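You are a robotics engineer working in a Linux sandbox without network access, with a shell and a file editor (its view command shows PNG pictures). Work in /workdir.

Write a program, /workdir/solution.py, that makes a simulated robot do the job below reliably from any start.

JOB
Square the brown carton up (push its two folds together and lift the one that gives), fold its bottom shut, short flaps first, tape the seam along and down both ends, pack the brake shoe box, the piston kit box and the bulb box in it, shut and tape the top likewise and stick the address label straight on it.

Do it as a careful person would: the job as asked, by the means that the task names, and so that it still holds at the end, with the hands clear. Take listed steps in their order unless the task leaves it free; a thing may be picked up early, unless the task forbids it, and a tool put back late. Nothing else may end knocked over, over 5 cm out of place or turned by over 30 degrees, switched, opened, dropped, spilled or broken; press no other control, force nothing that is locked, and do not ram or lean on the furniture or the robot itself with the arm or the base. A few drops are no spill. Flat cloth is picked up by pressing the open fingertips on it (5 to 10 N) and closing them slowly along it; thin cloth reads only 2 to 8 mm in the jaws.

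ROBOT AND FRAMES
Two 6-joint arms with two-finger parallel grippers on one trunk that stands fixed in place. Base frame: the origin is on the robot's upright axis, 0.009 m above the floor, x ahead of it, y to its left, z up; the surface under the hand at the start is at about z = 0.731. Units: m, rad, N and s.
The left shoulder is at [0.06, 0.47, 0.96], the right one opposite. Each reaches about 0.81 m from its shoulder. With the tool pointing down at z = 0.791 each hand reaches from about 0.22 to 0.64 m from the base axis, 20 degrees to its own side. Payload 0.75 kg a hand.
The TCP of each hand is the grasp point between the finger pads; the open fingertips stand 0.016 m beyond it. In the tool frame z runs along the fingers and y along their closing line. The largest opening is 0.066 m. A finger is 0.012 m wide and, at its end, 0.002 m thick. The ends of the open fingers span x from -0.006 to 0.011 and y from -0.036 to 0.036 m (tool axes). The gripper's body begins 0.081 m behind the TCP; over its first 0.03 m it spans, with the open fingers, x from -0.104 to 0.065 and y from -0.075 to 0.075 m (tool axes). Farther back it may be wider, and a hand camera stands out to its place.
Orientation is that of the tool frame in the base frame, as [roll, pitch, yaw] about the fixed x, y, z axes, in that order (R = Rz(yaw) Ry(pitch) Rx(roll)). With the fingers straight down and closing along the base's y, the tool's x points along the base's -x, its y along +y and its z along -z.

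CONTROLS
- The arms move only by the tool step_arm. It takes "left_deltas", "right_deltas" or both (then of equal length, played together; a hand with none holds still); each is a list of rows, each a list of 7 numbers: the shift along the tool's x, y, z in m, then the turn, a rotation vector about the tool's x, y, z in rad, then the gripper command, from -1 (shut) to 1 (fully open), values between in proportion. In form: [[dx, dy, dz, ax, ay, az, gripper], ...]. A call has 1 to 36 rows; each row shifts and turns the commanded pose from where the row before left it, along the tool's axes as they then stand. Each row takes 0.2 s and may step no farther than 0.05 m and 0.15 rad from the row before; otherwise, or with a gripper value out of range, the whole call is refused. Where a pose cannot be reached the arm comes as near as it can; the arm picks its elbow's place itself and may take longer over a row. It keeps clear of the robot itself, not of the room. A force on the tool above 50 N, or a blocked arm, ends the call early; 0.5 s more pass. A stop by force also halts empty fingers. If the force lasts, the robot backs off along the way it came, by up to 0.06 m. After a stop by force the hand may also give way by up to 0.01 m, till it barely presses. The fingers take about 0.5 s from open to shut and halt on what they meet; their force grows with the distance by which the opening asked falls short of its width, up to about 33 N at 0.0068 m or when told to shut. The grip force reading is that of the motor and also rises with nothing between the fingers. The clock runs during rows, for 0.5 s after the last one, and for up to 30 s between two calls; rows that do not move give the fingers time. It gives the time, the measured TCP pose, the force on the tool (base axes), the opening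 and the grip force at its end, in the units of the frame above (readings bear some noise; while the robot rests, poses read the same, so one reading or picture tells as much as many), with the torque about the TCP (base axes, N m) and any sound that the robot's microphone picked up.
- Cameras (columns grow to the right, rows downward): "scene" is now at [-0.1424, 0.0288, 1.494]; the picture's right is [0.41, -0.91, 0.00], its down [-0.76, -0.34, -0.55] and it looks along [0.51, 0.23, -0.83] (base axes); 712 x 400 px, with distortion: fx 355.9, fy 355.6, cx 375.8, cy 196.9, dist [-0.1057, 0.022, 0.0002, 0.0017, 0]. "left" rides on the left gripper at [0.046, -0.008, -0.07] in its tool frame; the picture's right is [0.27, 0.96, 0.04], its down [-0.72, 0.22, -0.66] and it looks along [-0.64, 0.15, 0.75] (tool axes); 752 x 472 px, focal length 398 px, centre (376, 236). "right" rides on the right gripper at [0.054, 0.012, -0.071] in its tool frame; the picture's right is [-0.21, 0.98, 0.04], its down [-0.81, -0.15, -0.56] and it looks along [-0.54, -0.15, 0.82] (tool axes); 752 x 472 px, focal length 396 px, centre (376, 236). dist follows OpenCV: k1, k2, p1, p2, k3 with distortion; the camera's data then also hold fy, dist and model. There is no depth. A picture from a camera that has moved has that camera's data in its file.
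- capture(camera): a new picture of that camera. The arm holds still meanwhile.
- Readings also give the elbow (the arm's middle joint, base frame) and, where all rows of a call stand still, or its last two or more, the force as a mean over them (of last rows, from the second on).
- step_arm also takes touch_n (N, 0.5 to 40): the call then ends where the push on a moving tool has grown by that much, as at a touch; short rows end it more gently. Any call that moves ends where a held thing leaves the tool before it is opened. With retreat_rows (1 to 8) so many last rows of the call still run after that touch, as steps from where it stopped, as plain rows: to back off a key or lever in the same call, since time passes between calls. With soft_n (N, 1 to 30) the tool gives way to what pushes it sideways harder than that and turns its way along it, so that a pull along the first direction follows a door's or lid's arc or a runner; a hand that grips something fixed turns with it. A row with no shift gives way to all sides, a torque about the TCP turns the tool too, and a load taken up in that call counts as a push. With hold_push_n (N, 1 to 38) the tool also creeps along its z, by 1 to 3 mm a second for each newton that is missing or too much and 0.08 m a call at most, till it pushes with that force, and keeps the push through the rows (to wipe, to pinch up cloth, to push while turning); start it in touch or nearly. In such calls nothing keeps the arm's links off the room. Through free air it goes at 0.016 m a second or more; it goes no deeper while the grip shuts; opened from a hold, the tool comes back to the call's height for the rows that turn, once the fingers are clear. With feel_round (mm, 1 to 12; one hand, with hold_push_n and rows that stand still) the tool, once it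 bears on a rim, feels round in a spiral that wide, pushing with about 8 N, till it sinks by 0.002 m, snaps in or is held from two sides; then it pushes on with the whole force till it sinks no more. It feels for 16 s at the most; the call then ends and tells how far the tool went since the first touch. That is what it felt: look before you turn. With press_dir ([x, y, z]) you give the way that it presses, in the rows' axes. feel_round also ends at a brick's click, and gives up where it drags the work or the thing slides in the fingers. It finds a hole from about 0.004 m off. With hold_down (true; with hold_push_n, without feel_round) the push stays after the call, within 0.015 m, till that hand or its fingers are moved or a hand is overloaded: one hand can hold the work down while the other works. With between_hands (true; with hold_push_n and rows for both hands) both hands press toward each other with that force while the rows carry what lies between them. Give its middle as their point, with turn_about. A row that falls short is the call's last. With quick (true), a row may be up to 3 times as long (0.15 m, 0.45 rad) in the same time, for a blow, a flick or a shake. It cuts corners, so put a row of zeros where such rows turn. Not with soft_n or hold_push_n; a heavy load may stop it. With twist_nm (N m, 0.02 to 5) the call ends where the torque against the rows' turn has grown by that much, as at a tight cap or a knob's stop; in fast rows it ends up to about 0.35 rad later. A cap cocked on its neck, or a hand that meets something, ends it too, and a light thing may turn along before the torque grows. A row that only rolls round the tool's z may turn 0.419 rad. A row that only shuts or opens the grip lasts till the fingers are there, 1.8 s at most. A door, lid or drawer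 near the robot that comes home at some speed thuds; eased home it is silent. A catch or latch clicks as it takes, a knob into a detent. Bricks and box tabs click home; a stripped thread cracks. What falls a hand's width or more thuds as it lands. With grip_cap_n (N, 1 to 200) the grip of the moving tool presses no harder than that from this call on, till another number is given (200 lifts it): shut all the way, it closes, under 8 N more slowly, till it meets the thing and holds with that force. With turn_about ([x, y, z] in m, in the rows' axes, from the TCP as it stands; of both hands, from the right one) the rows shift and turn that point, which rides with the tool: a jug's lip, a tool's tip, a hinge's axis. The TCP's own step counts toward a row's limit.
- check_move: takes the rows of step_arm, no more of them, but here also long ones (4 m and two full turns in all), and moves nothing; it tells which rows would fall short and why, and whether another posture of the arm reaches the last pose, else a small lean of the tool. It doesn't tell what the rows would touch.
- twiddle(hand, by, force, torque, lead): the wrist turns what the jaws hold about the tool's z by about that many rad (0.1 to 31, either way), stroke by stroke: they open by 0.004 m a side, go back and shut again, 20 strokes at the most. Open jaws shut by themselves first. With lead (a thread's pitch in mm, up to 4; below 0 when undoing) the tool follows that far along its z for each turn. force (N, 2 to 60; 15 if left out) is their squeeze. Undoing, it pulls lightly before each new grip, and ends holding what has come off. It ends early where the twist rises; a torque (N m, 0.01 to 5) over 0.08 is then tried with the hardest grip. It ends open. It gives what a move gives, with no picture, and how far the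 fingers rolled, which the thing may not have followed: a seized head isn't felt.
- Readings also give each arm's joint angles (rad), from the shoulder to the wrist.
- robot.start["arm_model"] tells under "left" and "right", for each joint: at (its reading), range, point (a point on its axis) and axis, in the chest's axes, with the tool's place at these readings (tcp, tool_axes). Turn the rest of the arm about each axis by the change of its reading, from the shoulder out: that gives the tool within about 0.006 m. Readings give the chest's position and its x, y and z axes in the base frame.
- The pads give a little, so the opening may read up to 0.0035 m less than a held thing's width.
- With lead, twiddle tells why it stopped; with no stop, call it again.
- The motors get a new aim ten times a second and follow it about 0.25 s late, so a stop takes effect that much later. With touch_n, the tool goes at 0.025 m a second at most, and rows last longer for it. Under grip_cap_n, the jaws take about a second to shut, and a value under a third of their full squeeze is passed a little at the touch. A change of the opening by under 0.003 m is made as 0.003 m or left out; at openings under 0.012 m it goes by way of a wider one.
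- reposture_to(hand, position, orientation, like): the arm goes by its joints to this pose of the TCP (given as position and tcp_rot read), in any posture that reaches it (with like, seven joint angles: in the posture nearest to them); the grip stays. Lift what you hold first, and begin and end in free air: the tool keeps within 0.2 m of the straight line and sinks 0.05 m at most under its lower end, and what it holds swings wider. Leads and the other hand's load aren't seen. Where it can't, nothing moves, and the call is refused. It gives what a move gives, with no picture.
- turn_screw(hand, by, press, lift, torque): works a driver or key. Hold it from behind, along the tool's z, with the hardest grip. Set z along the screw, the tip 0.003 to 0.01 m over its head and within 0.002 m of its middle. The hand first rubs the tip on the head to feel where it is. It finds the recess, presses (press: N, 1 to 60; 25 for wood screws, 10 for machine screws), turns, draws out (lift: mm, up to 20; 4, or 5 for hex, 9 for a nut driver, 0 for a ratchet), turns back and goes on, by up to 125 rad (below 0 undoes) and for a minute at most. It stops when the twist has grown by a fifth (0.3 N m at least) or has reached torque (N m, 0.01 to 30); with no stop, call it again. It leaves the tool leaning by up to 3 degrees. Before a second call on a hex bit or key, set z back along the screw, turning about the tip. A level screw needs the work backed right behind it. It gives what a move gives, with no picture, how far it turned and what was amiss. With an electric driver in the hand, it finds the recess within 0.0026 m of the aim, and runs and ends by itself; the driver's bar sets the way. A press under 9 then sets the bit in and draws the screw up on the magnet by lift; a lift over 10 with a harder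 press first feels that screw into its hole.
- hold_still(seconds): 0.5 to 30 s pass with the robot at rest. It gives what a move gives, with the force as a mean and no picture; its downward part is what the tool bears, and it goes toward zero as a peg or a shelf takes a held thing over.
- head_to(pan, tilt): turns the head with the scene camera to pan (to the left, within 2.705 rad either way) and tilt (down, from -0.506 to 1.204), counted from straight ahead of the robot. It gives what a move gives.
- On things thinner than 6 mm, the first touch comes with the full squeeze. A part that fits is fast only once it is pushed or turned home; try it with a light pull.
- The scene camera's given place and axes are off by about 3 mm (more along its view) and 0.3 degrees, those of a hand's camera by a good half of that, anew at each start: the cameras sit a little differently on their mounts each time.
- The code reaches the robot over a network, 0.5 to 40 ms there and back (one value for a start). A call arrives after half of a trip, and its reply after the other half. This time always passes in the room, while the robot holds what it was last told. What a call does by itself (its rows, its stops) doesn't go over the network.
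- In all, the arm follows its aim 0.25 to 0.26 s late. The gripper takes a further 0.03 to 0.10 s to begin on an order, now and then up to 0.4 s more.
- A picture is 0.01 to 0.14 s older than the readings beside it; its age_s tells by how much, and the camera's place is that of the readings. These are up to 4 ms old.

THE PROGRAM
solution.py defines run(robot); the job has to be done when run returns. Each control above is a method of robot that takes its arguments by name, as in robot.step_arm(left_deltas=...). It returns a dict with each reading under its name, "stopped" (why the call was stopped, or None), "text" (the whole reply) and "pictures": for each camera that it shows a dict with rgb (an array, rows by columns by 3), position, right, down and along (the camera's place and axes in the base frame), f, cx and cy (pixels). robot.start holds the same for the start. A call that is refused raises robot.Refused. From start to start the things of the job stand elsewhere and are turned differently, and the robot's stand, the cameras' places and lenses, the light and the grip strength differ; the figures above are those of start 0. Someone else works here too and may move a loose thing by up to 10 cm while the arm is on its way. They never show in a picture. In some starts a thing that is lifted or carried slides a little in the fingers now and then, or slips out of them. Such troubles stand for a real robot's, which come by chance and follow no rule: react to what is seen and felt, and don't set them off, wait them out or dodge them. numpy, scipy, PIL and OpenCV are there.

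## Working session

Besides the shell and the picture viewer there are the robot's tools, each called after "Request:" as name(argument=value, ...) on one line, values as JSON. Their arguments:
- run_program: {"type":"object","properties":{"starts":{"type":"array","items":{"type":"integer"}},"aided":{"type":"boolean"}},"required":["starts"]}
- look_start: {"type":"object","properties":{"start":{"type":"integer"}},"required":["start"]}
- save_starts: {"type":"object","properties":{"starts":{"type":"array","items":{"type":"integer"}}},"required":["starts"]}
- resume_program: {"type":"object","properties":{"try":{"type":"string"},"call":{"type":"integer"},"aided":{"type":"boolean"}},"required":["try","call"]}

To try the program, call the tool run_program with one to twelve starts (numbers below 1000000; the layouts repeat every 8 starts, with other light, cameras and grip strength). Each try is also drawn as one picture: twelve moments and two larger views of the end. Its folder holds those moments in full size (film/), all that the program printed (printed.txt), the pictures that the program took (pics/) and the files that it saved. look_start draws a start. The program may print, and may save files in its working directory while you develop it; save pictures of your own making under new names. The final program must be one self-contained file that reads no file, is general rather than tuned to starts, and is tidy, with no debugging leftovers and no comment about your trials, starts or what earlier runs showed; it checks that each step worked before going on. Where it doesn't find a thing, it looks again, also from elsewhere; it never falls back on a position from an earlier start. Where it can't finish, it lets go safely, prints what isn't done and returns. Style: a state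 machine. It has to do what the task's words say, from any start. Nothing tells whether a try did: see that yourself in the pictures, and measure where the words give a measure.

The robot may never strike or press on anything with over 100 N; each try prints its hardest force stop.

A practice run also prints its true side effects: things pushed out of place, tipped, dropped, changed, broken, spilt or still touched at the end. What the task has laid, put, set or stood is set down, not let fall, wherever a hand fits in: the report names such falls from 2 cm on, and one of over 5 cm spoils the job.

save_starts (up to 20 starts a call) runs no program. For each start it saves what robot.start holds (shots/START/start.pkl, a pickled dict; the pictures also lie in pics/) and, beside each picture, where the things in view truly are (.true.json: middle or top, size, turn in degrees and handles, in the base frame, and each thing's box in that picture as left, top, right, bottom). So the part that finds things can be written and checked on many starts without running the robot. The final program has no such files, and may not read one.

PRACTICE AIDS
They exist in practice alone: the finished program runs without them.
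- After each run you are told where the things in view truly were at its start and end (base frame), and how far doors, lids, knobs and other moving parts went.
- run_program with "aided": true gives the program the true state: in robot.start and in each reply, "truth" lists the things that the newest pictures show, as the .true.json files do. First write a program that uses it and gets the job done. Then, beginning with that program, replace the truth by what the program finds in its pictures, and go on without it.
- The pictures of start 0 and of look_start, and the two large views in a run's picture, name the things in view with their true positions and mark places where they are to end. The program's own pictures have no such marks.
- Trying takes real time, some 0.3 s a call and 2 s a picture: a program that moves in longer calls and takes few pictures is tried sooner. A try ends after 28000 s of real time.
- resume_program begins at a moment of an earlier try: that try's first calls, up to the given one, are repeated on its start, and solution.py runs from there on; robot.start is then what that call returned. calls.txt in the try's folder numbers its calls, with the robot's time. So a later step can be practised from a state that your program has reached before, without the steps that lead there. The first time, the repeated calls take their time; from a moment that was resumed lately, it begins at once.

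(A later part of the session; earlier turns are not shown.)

```bash
cd /workdir && ls && ls p t old && wc -l p/*.py
```

```text
L
LD
LL
__pycache__
ed.py
exp
mk
mk2
old
p
pics
runs
shots
solution.py
src
start0
t
old:
p075

p:
a_geom.py
b_things.py
c_eyes.py
d_job.py
z_dev.py

t:
a.png
b.png
cal1.py
cal2.py
dry.py
dry2.py
dry3.py
h.py
h2.py
h3.py
hand.py
lay.py
lib.py
mont.py
p1.py
p2.py
p3.py
p4.py
sol.py
v.py
x.py
z.py
  295 p/a_geom.py
  149 p/b_things.py
  193 p/c_eyes.py
  472 p/d_job.py
   53 p/z_dev.py
 1162 total
```

```bash
cd /workdir && cat p/a_geom.py
```

```text
"""Erects, packs, tapes and labels a carton with two arms. Units: m, rad, N; names ending in _deg hold degrees."""
from dataclasses import dataclass, replace

import cv2
import numpy as np
from scipy.ndimage import gaussian_filter1d, map_coordinates, maximum_filter1d
from scipy.optimize import least_squares
from scipy.spatial.transform import Rotation

# ---------------------------------------------------------------- geometry

rad, deg, sin, cos, norm = np.radians, np.degrees, np.sin, np.cos, np.linalg.norm
X, Y, Z = np.eye(3)


def vec(*values):
    return np.array(values, float)


def unit(v):
    return v / norm(v)


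def turn(axis, angle):
    x, y, z = axis
    k = np.array([[0, -z, y], [z, 0, -x], [-y, x, 0]])
    return np.eye(3) + sin(angle) * k + (1 - cos(angle)) * k @ k


def from_rotvec(v):
    angle = norm(v)
    return turn(v / angle, angle) if angle > 1e-12 else np.eye(3)


def to_rotvec(R):
    return Rotation.from_matrix(R).as_rotvec()


def wrap(angle, period=2 * np.pi):
    return (angle + period / 2) % period - period / 2


def heading(v):
    return np.arctan2(v[1], v[0])


def level(angle):
    return vec(cos(angle), sin(angle), 0)


def axes(z, x):
    """Tool axes with the fingers along z and the camera on the side of x."""
    z = unit(z)
    x = unit(x - z * (x @ z))
    return np.column_stack([x, np.cross(z, x), z])


def dipped(direction, dip_deg):
    """A level direction, tipped downward."""
    return direction * cos(rad(dip_deg)) - Z * sin(rad(dip_deg))


def mix(a, b, s):
    return [x + (y - x) * s for x, y in zip(a, b)]


@dataclass
class Pose:
    """A frame in the base frame; for a hand, gap is the opening of its jaws (None leaves them)."""
    p: np.ndarray
    R: np.ndarray
    gap: float = None

    def at(self, x, y, z):
        return self.p + self.R @ vec(x, y, z)

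    def moved(self, shift):
        return replace(self, p=self.p + shift)

    def back(self, distance):
        return self.moved(-self.R[:, 2] * distance)

    def toward(self, other, s):
        return Pose(self.p + (other.p - self.p) * s, self.R @ from_rotvec(to_rotvec(self.R.T @ other.R) * s), other.gap)


def fingertips(point, R, gap=None, x=0.004, y=0.0):
    """The hand pose that puts the spot (x, y) of the fingers' end plane on a point."""
    return Pose(point - R @ vec(x, y, 0.016), R, gap)


class Trouble(Exception):
    """A step did not work."""


# ---------------------------------------------------------------- arms

HANDS = ('left', 'right')
SIDE = {'left': -1.0, 'right': 1.0}
SHOULDER = {'left': vec(0.06, 0.47, 0.96), 'right': vec(0.06, -0.47, 0.96)}
UPPER_ARM, FOREARM, HAND, ELBOW_CRANK = 0.30586, 0.3, 0.19974, 0.196
JOINT_LOW = vec(-3.054, -1.815, 0.035, -3.054, -1.8326, -3.054)
JOINT_HIGH = vec(3.054, 1.2217, 3.1067, 3.054, 2.199, 3.054)
JOINT_FRICTION = vec(0.0025, 0.015, 0.006, 0.0025, 0.0035, 0.002)
JOINT_SAG = vec(0, 0.055, 0.012, 0.11, 0.07, 0)
JOINT_STIFFNESS = vec(160, 280, 330, 40, 160, 20)
WIDE = 0.066


def forward(hand, q):
    s = SIDE[hand]
    base = turn(Z, s * q[0])
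    forearm = base @ turn(Y, q[1] + q[2])
    R = forearm @ turn(Z, s * q[3]) @ turn(Y, q[4]) @ turn(Z, s * q[5])
    upper = base @ vec(sin(q[1] + ELBOW_CRANK), 0, cos(q[1] + ELBOW_CRANK))
    return Pose(SHOULDER[hand] + upper * UPPER_ARM + forearm[:, 2] * FOREARM + R[:, 2] * HAND, R)


def joint_torques(hand, q, lever, force):
    """The torques that exert a force at a point given in the tool's axes."""
    point = forward(hand, q).at(*lever)
    return np.array([force @ (forward(hand, q + step).at(*lever) - point) for step in np.eye(6) * 1e-5]) / 1e-5


def spare_reach(hand, pose):
    return UPPER_ARM + FOREARM - norm(pose.at(0, 0, -HAND) - SHOULDER[hand])


def postures(hand, pose):
    """The two sets of joint angles that reach a pose: wrist bent one way or the other."""
    if spare_reach(hand, pose) <= 0:
        raise Trouble(f'the {hand} hand cannot reach {pose.p.round(3)}')
    s, wrist = SIDE[hand], pose.at(0, 0, -HAND) - SHOULDER[hand]
    bend = np.arccos((wrist @ wrist - UPPER_ARM ** 2 - FOREARM ** 2) / (2 * UPPER_ARM * FOREARM))
    lift = np.arctan2(norm(wrist[:2]), wrist[2]) - np.arctan2(FOREARM * sin(bend), UPPER_ARM + FOREARM * cos(bend))
    M = (turn(Z, heading(wrist)) @ turn(Y, lift + bend)).T @ pose.R
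    arm = [s * heading(wrist), lift - ELBOW_CRANK, bend + ELBOW_CRANK]
    a, b, c = s * heading(M[:, 2]), np.arccos(np.clip(M[2, 2], -1, 1)), s * np.arctan2(M[2, 1], -M[2, 0])
    return vec(*arm, a, b, c), vec(*arm, wrap(a + np.pi), -b, wrap(c + np.pi))


def joint_room(q):
    return np.min(np.minimum(q - JOINT_LOW, JOINT_HIGH - q))


def joint_path(hand, q, poses):
    path = []
    for pose in poses:
        q = min(postures(hand, pose), key=lambda option: np.abs(option - q).sum())
        path.append(q)


def best_posture(hand, poses):
    """Joint angles at the first pose from which the others are followed farthest from the joints' ends."""
    poses = poses[:1] + [a.toward(b, s / 6) for a, b in zip(poses, poses[1:]) for s in range(1, 7)]

    def merit(q):
        return min(joint_room(np.unwrap(joint_path(hand, q, poses), axis=0)), 0.5) - 0.05 * abs(q[3])
    return max(postures(hand, poses[0]), key=merit)


class Arms:
    """Moves both arms in true joint angles, allowing for the readings' offsets, friction and sag."""

    def __init__(self, robot):
        self.robot = robot
        self.reply = robot.start
        self.offset, self.lead, self.trim = ({hand: np.zeros(6) for hand in HANDS} for _ in range(3))
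        self.aim = {hand: self.joints(hand) for hand in HANDS}
        self.sent = {hand: forward(hand, self.reading(hand)) for hand in HANDS}
        self.gap = {hand: WIDE for hand in HANDS}
        self.heard = ''

    def reading(self, hand):
        return np.delete(self.reply[hand + '_joint angles'], 2)

    def joints(self, hand):
        return self.reading(hand) + self.offset[hand]

    def pose(self, hand):
        return forward(hand, self.joints(hand))

    def goal(self, hand):
        return forward(hand, self.aim[hand])

    def lag(self, hand):
        """How far the hand stays behind its goal, as when it presses on something."""
        return self.goal(hand).p - self.pose(hand).p

    def width(self, hand):
        return self.reply[hand + '_gripper_width']

    def pressing(self, hand, pose, force, point=None):
        """The goal at which the soft arm, stopped at that pose, presses with that force at a point."""
        q = joint_path(hand, self.aim[hand], [pose])[0]
        lever = vec(0.004, 0, 0.016) if point is None else pose.R.T @ (point - pose.p)
        return replace(forward(hand, q + joint_torques(hand, q, lever, force) / JOINT_STIFFNESS), gap=pose.gap)

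    def command(self, hand):
        """The joint readings to ask for so that the arm comes to rest on its aim."""
        sag = JOINT_SAG * joint_torques(hand, self.aim[hand], (0, 0, -0.14), Z)
        return self.aim[hand] - self.offset[hand] + self.lead[hand] + self.trim[hand] + sag

    def reposture(self, hand, q):
        """Goes to joint angles by the robot's own planner, which also sets the commanded pose outright."""
        self.aim[hand], self.lead[hand], self.trim[hand] = q, np.zeros(6), np.zeros(6)
        asked = np.clip(self.command(hand), JOINT_LOW + 0.02, JOINT_HIGH - 0.02)
        pose = self.sent[hand] = forward(hand, asked)
        self.reply = self.robot.reposture_to(hand=hand, position=pose.p.tolist(), like=np.insert(asked, 2, 0).tolist(),
                                             orientation=Rotation.from_matrix(pose.R).as_euler('xyz').tolist())

    def take_up(self, hand):
        """Takes up the command where the arm stands."""
        try:
            self.reposture(hand, self.joints(hand))
        except self.robot.Refused:
            self.sent[hand] = forward(hand, self.reading(hand))

    def follow(self, paths, gaps=None, **options):
        """Plays joint paths of equal length; returns whether they ran to their end."""
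        rows = {hand: [] for hand in paths}
        for i in range(min(map(len, paths.values()))):
            goals, pieces = {}, 1
            for hand, path in paths.items():
                pull = self.lead[hand] + (path[i] - self.aim[hand]) * JOINT_FRICTION / 0.001
                self.lead[hand], self.aim[hand] = np.clip(pull, -JOINT_FRICTION, JOINT_FRICTION), path[i]
                if gaps and gaps[hand][i] is not None:
                    self.gap[hand] = gaps[hand][i]
                a, b = self.sent[hand], forward(hand, self.command(hand))
                pieces = max(pieces, 1 + int(max(norm(b.p - a.p) / 0.045, norm(to_rotvec(a.R.T @ b.R)) / 0.14)))
                goals[hand] = b
            for hand, goal in goals.items():
                for left in range(pieces, 0, -1):
                    a, b = self.sent[hand], self.sent[hand].toward(goal, 1 / left)
                    row = [*a.R.T @ (b.p - a.p), *to_rotvec(a.R.T @ b.R), min(1, 2 * self.gap[hand] / WIDE - 1)]
                    rows[hand].append([float(value) for value in row])
                    self.sent[hand] = b
        count = min(map(len, rows.values()))
        for part in np.array_split(np.arange(count), -(-count // 36)):
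            deltas = {hand + '_deltas': [rows[hand][i] for i in part] for hand in rows}
            self.reply = self.robot.step_arm(**deltas, **options)
            self.heard += ''.join(line for line in self.reply['text'].split('\n') if line.startswith('heard'))
            if self.reply['stopped'] or 'out of reach' in self.reply['text']:
                for hand in rows:
                    self.take_up(hand)
                return False
        return True

    def swing(self, **targets):
        """Moves through free air by the joints. A target is joint angles, a pose, or a list of the poses to come."""
        ends, count = {}, 1
        for hand, target in targets.items():
            target = [target] if isinstance(target, Pose) else target
            if isinstance(target, list):
                self.gap[hand] = self.gap[hand] if target[0].gap is None else target[0].gap
                target = best_posture(hand, target)
            start, self.trim[hand] = self.aim[hand], np.zeros(6)
            if start[4] * target[4] < 0:
                before, after = sorted(np.clip((vec(-0.2, 0.2) - start[4]) / (target[4] - start[4]), 0, 1))
                self.swing(**{hand: start + (target - start) * before})
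                self.reposture(hand, start + (target - start) * after)
            change = np.abs(target - self.aim[hand]) / vec(0.07, 0.08, 0.1, 0.13, 0.13, 0.13)
            ends[hand], count = target, max(count, 1 + int(change.max()))
        shares = [*np.arange(1, count + 1) / (count + 0.3), 1, 1]
        self.follow({hand: [self.aim[hand] + (end - self.aim[hand]) * s for s in shares] for hand, end in ends.items()})

    def sweep(self, poses_at, count, rest=1, **options):
        """Follows poses_at(s), a pose for each moving hand, as s goes from 0 to 1."""
        steps = [poses_at(min(1, i / count)) for i in range(1, count + rest + 1)]
        poses = {hand: [step[hand] for step in steps] for hand in steps[0]}
        return self.follow({hand: joint_path(hand, self.aim[hand], poses[hand]) for hand in poses},
                           {hand: [pose.gap for pose in poses[hand]] for hand in poses}, **options)

    def line(self, step=0.02, left=None, right=None, **options):
        ends = {hand: (self.goal(hand), pose) for hand, pose in zip(HANDS, (left, right)) if pose}
        count = 1 + int(max(max(norm(b.p - a.p) / step, norm(to_rotvec(a.R.T @ b.R)) / 0.08) for a, b in ends.values()))
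        return self.sweep(lambda s: {hand: a.toward(b, s) for hand, (a, b) in ends.items()}, count, **options)

    def settle(self, *hands, within=0.0015):
        """In free air, works off what is left between the hands and their goals."""
        for _ in range(4):
            paths = {hand: [self.aim[hand]] * 2 for hand in hands if norm(self.lag(hand)) > within}
            if not paths:
                return
            for hand in paths:
                self.trim[hand] = np.clip(self.trim[hand] + self.aim[hand] - self.joints(hand), -0.05, 0.05)
                self.aim[hand] = self.joints(hand)
            self.follow(paths)

    def jaws(self, hand, gap, force=200):
        self.follow({hand: [self.aim[hand]] * 4}, {hand: [gap] * 4}, grip_cap_n=force)
        return self.width(hand)
```

```bash
cd /workdir && cat p/b_things.py p/c_eyes.py
```

```text
# ---------------------------------------------------------------- the things, as sets of convex solids

LENGTH, WIDTH, HEIGHT, CARD, FLAP = 0.22, 0.15, 0.101, 0.004, 0.0755
NEAR, RIGHT, FAR, LEFT = range(4)
LYING, STANDING, UPRIGHT = WIDTH / 2 + CARD, HEIGHT / 2 + FLAP, (HEIGHT + CARD) / 2

GUN_GRIP, GUN_ROLLER, ROLLER_RADIUS = vec(-0.055, -0.017, -0.004), vec(0.141, -0.05, 0), 0.0125
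GUN_THICKNESS, GUN_WEIGHT = 0.058, 3.5
GUN_IN_HAND = np.diag([1.0, -1, -1])

LABEL_LENGTH, LABEL_WIDTH, FEEDER_HEIGHT = 0.114, 0.076, 0.0755

BROWN, BLUE, RED, YELLOW, WHITE = vec(1, 0, -1), vec(-1, 0, 1), vec(1, -1.6, 0.6), vec(0, 0.6, -0.6), vec(0.1, 0.1, 0.1)
BOXES = {'brake shoe box': (BLUE, vec(0.115, 0.055, 0.042)), 'piston kit box': (RED, vec(0.075, 0.055, 0.045)),
         'bulb box': (YELLOW, vec(0.075, 0.038, 0.038))}

CUBE = np.array([(x, y, z) for x in (-0.5, 0.5) for y in (-0.5, 0.5) for z in (-0.5, 0.5)])
DRUM = np.array([level(angle) / 2 + Z * z for angle in np.arange(24) * np.pi / 12 for z in (-0.5, 0.5)])
FINGER = np.array([(x, y, z) for z, xs, thickness in ((16, (-4, 11), 2), (-30, (-17, 24), 20), (-52, (-25, 30), 24), (-79, (-17, 24), 24))
                   for x in xs for y in (0, thickness)]) / 1000
MOTOR = np.array([(x, y, z) for x, z in ((-100, -98), (-117, -126), (-74, -146), (-38, -140), (-38, -120)) for y in (-25, 25)]) / 1000


def solid(frame, middle, size, form=CUBE):
    return frame.p + (middle + form * size) @ frame.R.T


def hand_solids(pose, gap):
    fingers = [solid(pose, Y * side * gap / 2, (1, side, 1), FINGER) for side in (-1, 1)]
    return fingers + [solid(pose, (0.004, 0, -0.092), (0.041, 0.15, 0.025)), solid(pose, (0.045, 0, -0.084), (0.041, 0.042, 0.022)),
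                      solid(pose, 0, 1, MOTOR), solid(pose, (-0.005, 0, -0.165), (0.066, 0.06, 0.14))]


def arm_solids(hand, q, gap):
    base = turn(Z, SIDE[hand] * q[0])
    upper = Pose(SHOULDER[hand], base @ turn(Y, q[1] + ELBOW_CRANK))
    lower = Pose(upper.at(0, 0, UPPER_ARM), base @ turn(Y, q[1] + q[2]))
    return hand_solids(forward(hand, q), gap) + [solid(link, Z * 0.14, (0.07, 0.08, 0.36)) for link in (lower, upper)]


def distance(points, block):
    """How near the points come to a solid made from CUBE; below zero if one is inside."""
    edges = block[[4, 2, 1]] - block[0]
    lengths = norm(edges, axis=1)
    beyond = np.abs((points - block.mean(0)) @ edges.T) / lengths - lengths / 2
    return np.min(norm(np.maximum(beyond, 0), axis=1) + np.minimum(beyond.max(1), 0))


@dataclass
class Thing:
    p: np.ndarray
    R: np.ndarray
    shape: np.ndarray = 0.0
    name: str = ''
    at = Pose.at

    def varied(self, change):
        """The thing shifted by change[:3], turned by change[3] and reshaped by the rest."""
        return replace(self, p=self.p + change[:3], R=turn(Z, change[3]) @ self.R, shape=self.shape + change[4:] if len(change) > 4 else self.shape)

    def blocks(self):
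        """The room that the hands keep out of."""
        return self.solids()


@dataclass
class Carton(Thing):
    """p is the tube's middle; R has x along the long walls and z toward the end that is worked on.

    shape holds the angle between the walls, those of the four flaps at that end and that of the other end's flaps."""
    name: str = 'carton'
    colour = BROWN

    def wall(self, side):
        """The middle of a wall, with x along it and y inward."""
        along = (X, level(self.shape[0]), -X, -level(self.shape[0]))
        R = self.R @ turn(Z, heading(along[side]))
        return Pose(self.p + self.R @ along[side - 1] * (WIDTH, LENGTH)[side % 2] / 2 - R[:, 1] * CARD / 2, R)

    def flap(self, side, angle, end=1):
        """The middle of a flap's crease, with z along the flap as it stands at that angle."""
        wall = self.wall(side)
        return Pose(wall.at(0, 0, end * (HEIGHT / 2 - CARD * (side % 2))), wall.R @ turn(X, -end * angle))

    def varied(self, change):
        """As the angle between the walls changes, the near wall stays where it is."""
        moved, reshaped = super().varied(change[:4]), super().varied(change)
        return replace(reshaped, p=reshaped.p + moved.wall(NEAR).p - reshaped.wall(NEAR).p)

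    def flap_deg(self, side):
        return deg(self.shape[1 + side])

    def folded(self, *flaps_deg):
        return replace(self, shape=vec(self.shape[0], *rad(flaps_deg), self.shape[5]))

    def lid(self):
        """The middle of the seam once the flaps are shut."""
        return Pose(self.at(0, 0, (HEIGHT + CARD) / 2), self.R)

    def solids(self):
        panels = []
        for side, length in enumerate((LENGTH, WIDTH) * 2):
            panels.append(solid(self.wall(side), 0, (length, CARD, HEIGHT - 2 * CARD * (side % 2))))
            for end, angle in ((1, self.shape[1 + side]), (-1, self.shape[5])):
                panels.append(solid(self.flap(side, angle, end), Z * end * FLAP / 2, (length - 0.005, CARD, FLAP)))
        return panels


class Box(Thing):
    """p is the middle of its foot; shape is its size over the usual one."""

    @property
    def colour(self):
        return BOXES[self.name][0]

    @property
    def size(self):
        return BOXES[self.name][1] * self.shape

    def solids(self):
        return [solid(self, Z * self.size[2] / 2, self.size)]


@dataclass
class Gun(Thing):
    """Lies on its side, with x from the handle toward the roller."""
    name: str = 'tape gun'
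    colour = BROWN / 2

    def solids(self):
        return [solid(self, (-0.094, -0.017, 0), (0.12, 0.025, 0.03)), solid(self, (0.03, 0.005, 0), (0.11, 0.11, 0.05), DRUM)]

    def blocks(self):
        return [self.solids()[0], solid(self, (0.03, 0.005, 0), (0.105, 0.105, GUN_THICKNESS)), solid(self, (0.115, -0.04, 0), (0.08, 0.045, GUN_THICKNESS))]


@dataclass
class Label(Thing):
    """x runs along it, away from the end that hangs over the feeder."""
    name: str = 'label'
    colour = WHITE

    def solids(self):
        return [solid(self, 0, (LABEL_LENGTH, LABEL_WIDTH, 0))]

    def blocks(self):
        return [solid(self, (0.014, 0, -FEEDER_HEIGHT / 2), (0.142, 0.12, FEEDER_HEIGHT))]


# ---------------------------------------------------------------- eyes

CAMERAS = ('left', 'right', 'scene')
OFFSET_SPREAD = rad([0.8, 0.8, 0.8, 2.5, 2.5, 2.5])
MOUNT_SPREAD = np.outer([0.6, 0.6, 1], [0.002, 0.002, 0.004, 0.004, 0.004, 0.004])


class View:
    """A picture and the place that it was taken from."""

    def __init__(self, name, picture, arms, mount_error):
        self.name = name
        self.rgb = cv2.GaussianBlur(np.asarray(picture['rgb'], np.float32), (0, 0), 0.6)
        self.lens = np.array([[picture['f'], 0, picture['cx'] - 0.5], [0, picture.get('fy', picture['f']), picture['cy'] - 0.5], [0, 0, 1]])
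        self.distortion = vec(*picture.get('dist', [0] * 5))
        self.given = Pose(vec(*picture['position']), np.column_stack([picture[axis] for axis in ('right', 'down', 'along')]))
        self.reading = arms.reading(name) if name in HANDS else None
        self.place(arms.offset.get(name), mount_error)
        self.blind = np.zeros(self.rgb.shape[:2], np.uint8)
        for hand in HANDS:
            solids = arm_solids(hand, arms.joints(hand), arms.width(hand))
            self.ignore(solids[:2] if hand == name else solids, 17 if name in HANDS else 5)

    def place(self, offset, mount_error):
        camera = Pose(self.given.at(*mount_error[:3]), self.given.R @ from_rotvec(mount_error[3:]))
        if self.name in HANDS:
            read, true = forward(self.name, self.reading), forward(self.name, self.reading + offset)
            camera = Pose(true.at(*read.R.T @ (camera.p - read.p)), true.R @ read.R.T @ camera.R)
        self.camera = camera

    def project(self, points):
        x, y, z = ((points - self.camera.p) @ self.camera.R).T
        x, y = x / np.maximum(z, 0.002), y / np.maximum(z, 0.002)
        k1, k2, p1, p2, k3 = self.distortion
        r = np.minimum(x * x + y * y, 2.0)
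        gain = 1 + r * (k1 + r * (k2 + r * k3)) + 2 * (p1 * y + p2 * x)
        return np.stack([x * gain + p2 * r, y * gain + p1 * r], -1) * self.lens.diagonal()[:2] + self.lens[:2, 2]

    def on_level(self, pixel, z):
        flat = cv2.undistortPoints(vec(*pixel).reshape(1, 1, 2), self.lens, self.distortion).ravel()
        ray = self.camera.R @ vec(*flat, 1)
        return self.camera.p + ray * (z - self.camera.p[2]) / ray[2]

    def cover(self, solids):
        mask = np.zeros_like(self.blind)
        for corners in solids:
            if np.max((corners - self.camera.p) @ self.camera.R[:, 2]) > 0:
                cv2.fillConvexPoly(mask, cv2.convexHull(np.int32(self.project(corners).clip(-2e4, 2e4).round())), 1)
        return mask

    def ignore(self, solids, margin=5):
        self.blind |= cv2.dilate(self.cover(solids), np.ones((margin, margin)))

    def tint(self, colour):
        """How much of a colour each pixel has, measured against the light around it."""
        return np.float32(self.rgb @ colour) / (cv2.blur(self.rgb.sum(2), (61, 61) if colour is WHITE else (13, 13)) + 30)

    def outline(self, solids):
        """Spots on the solids' outline, as weights of their corners, with the outward normals in the picture."""
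        corners = np.vstack(solids)
        weights, normals, hulls = [np.zeros((0, len(corners)))], [np.zeros((0, 2))], []
        for own in np.split(np.eye(len(corners)), np.cumsum([len(part) for part in solids])[:-1]):
            if np.min((own @ corners - self.camera.p) @ self.camera.R[:, 2]) < 0.01:
                continue
            own = own[cv2.convexHull(np.float32(self.project(own @ corners)), returnPoints=False).ravel()]
            pixels, sides = self.project(own @ corners), []
            for a, b, start, step in zip(own, np.roll(own, -1, 0), pixels, np.roll(pixels, -1, 0) - pixels):
                normal, count = vec(step[1], -step[0]) / (norm(step) + 1e-9), min(30, round(norm(step) / 3))
                sides.append([*normal, normal @ start])
                weights.append(a + np.outer(np.arange(0.5, count) / max(count, 1), b - a))
                normals.append(np.tile(normal, (count, 1)))
            hulls.append(np.array(sides))
        weights, normals = np.vstack(weights), np.vstack(normals)
        pixels = self.project(weights @ corners)
        free = sample(self.blind, pixels, order=0, cval=1) == 0
        for sides in hulls:
            for out in (0.4, 2.5):
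                free &= np.max((pixels + normals * out) @ sides[:, :2].T - sides[:, 2], axis=1) > 0
        return weights[free], normals[free]

    def edges(self, thing, reach):
        """Pairs spots on a thing's outline with the pixels within reach at which its colour ends."""
        solids = thing.solids()
        weights, normals = self.outline(solids)
        pixels, steps = self.project(weights @ np.vstack(solids)), np.arange(-reach - 3, reach + 3.1, 0.5)
        lines = pixels[:, None] + normals[:, None] * steps[:, None]
        drop = -gaussian_filter1d(sample(self.tint(thing.colour), lines, order=1, mode='nearest'), 2, order=1, mode='nearest')
        hidden = maximum_filter1d(sample(self.blind, lines, order=0, cval=1), 9) > 0
        peak = (drop >= maximum_filter1d(drop, 3)) & (drop > 0.005) & ~hidden & (np.abs(steps) <= reach)
        merit = peak * (np.minimum(drop, 0.016) + 0.2 * drop) * (1 - 0.4 * (steps / reach) ** 2)
        rows = np.flatnonzero(peak.any(1))
        best = merit[rows].argmax(1)
        before, top, after = (drop[rows, best + i] for i in (-1, 0, 1))
        out = steps[best] + 0.25 * (before - after) / (before - 2 * top + after - 1e-9)
        return Edges(self, weights[rows], normals[rows], pixels[rows] + normals[rows] * out[:, None], len(pixels))


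@dataclass
class Edges:
    view: View
    weights: np.ndarray
    normals: np.ndarray
    pixels: np.ndarray
    sought: int

    def misfit(self, corners):
        return np.sum((self.view.project(self.weights @ corners) - self.pixels) * self.normals, axis=1)


def sample(image, pixels, **options):
    return map_coordinates(image, [pixels[..., 1], pixels[..., 0]], **options)


def softened(misfit, scale):
    """Misfits in which strays count for little."""
    return np.sign(misfit) * np.sqrt(np.log1p((misfit / scale) ** 2))


def search(view, thing, turns_deg, radius):
    """The thing moved to where, within a radius, its shape stands out best in its colour."""
    seen = np.float32(1 - view.blind)
    tint = np.clip(view.tint(thing.colour), 0, 0.16) * seen
    zone = cv2.erode(view.cover([solid(Pose(thing.p, np.eye(3)), 0, (2 * radius, 2 * radius, 0), DRUM)]), None)
    best, found = -np.inf, thing
    for angle in rad(turns_deg):
        turned = thing.varied(vec(0, 0, 0, angle))
        inside = view.cover(turned.solids())
        whole = cv2.dilate(inside, np.ones((11, 11)))
        x, y, width, height = cv2.boundingRect(whole)
        if not width:
            continue
        means = []
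        for part, unseen in ((inside, 0), (whole - inside, 0.08)):
            kernel = np.float32(part[y:y + height, x:x + width]) / part.sum()
            total, share = (cv2.filter2D(image, -1, kernel, borderType=cv2.BORDER_CONSTANT) for image in (tint, seen))
            means.append((total + unseen * 0.2 * (1 - share)) / (0.2 + 0.8 * share))
        contrast = np.where(zone, means[0] - means[1], -np.inf)
        row, column = np.unravel_index(contrast.argmax(), contrast.shape)
        if contrast[row, column] > best:
            shift = vec(column - x - width // 2, row - y - height // 2)
            best, found = contrast[row, column], replace(turned, p=view.on_level(view.project(thing.p) + shift, thing.p[2]))
    return found


def refine(views, thing, spread, reaches=(6, 4, 2.5)):
    """Fits a thing's outline to pictures; spread says how freely each figure may vary. Also gives the share that fits."""
    basis = np.diag(spread)[np.nonzero(spread)]
    x = np.zeros(len(basis))
    for reach in reaches:
        found = [view.edges(thing.varied(x @ basis), reach) for view in views]

        def misfit(values):
            corners = np.vstack(thing.varied(values @ basis).solids())
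            return np.concatenate([edges.misfit(corners) for edges in found])
        x = least_squares(lambda values: np.r_[softened(misfit(values), reach / 4), values], x, method='lm', xtol=1e-3, ftol=1e-4).x
    return thing.varied(x @ basis), np.sum(np.abs(misfit(x)) < reaches[-1] / 2) / max(20, sum(edges.sought for edges in found))


class Eyes:
    def __init__(self, robot, arms):
        self.robot, self.arms = robot, arms
        self.mount_error = {camera: np.zeros(6) for camera in CAMERAS}

    def view(self, camera='scene'):
        self.arms.reply = {**self.arms.reply, **self.robot.capture(camera=camera)}
        return View(camera, self.arms.reply['pictures'][camera], self.arms, self.mount_error[camera])

    def calibrate(self, views, carton):
        """Finds the joints' offsets, the cameras' errors and the flat carton's place that explain all the views."""
        spread = np.r_[OFFSET_SPREAD, OFFSET_SPREAD, MOUNT_SPREAD.ravel(), 0.02, 0.02, 0.015, 0.05]

        def misfits(values):
            values = values * spread
            offsets, errors = dict(zip(HANDS, values[:12].reshape(2, 6))), dict(zip(CAMERAS, values[12:30].reshape(3, 6)))
            for view in views:
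                view.place(offsets.get(view.name), errors[view.name])
            moved = carton.varied(values[30:])
            corners = np.vstack(moved.solids())
            return [edges.misfit(corners) for edges in found], moved, offsets, errors

        x, found = np.zeros(len(spread)), []
        for reach in (50, 30, 16, 8, 4, 3):
            moved = misfits(x)[1]
            found = [view.edges(moved, reach if view.name in HANDS else min(reach, 8)) for view in views]
            x = least_squares(lambda values: np.r_[0.5 * softened(np.concatenate(misfits(values)[0]), reach / 3), values], x,
                              method='lm', xtol=1e-3, ftol=1e-4).x
        errors, moved, offsets, self.mount_error = misfits(x)
        for hand in HANDS:
            self.arms.aim[hand] = self.arms.aim[hand] + offsets[hand] - self.arms.offset[hand]
        self.arms.offset = offsets
        return moved, [np.sum(np.abs(error) < 2) / max(20, edges.sought) for error, edges in zip(errors, found)]
```

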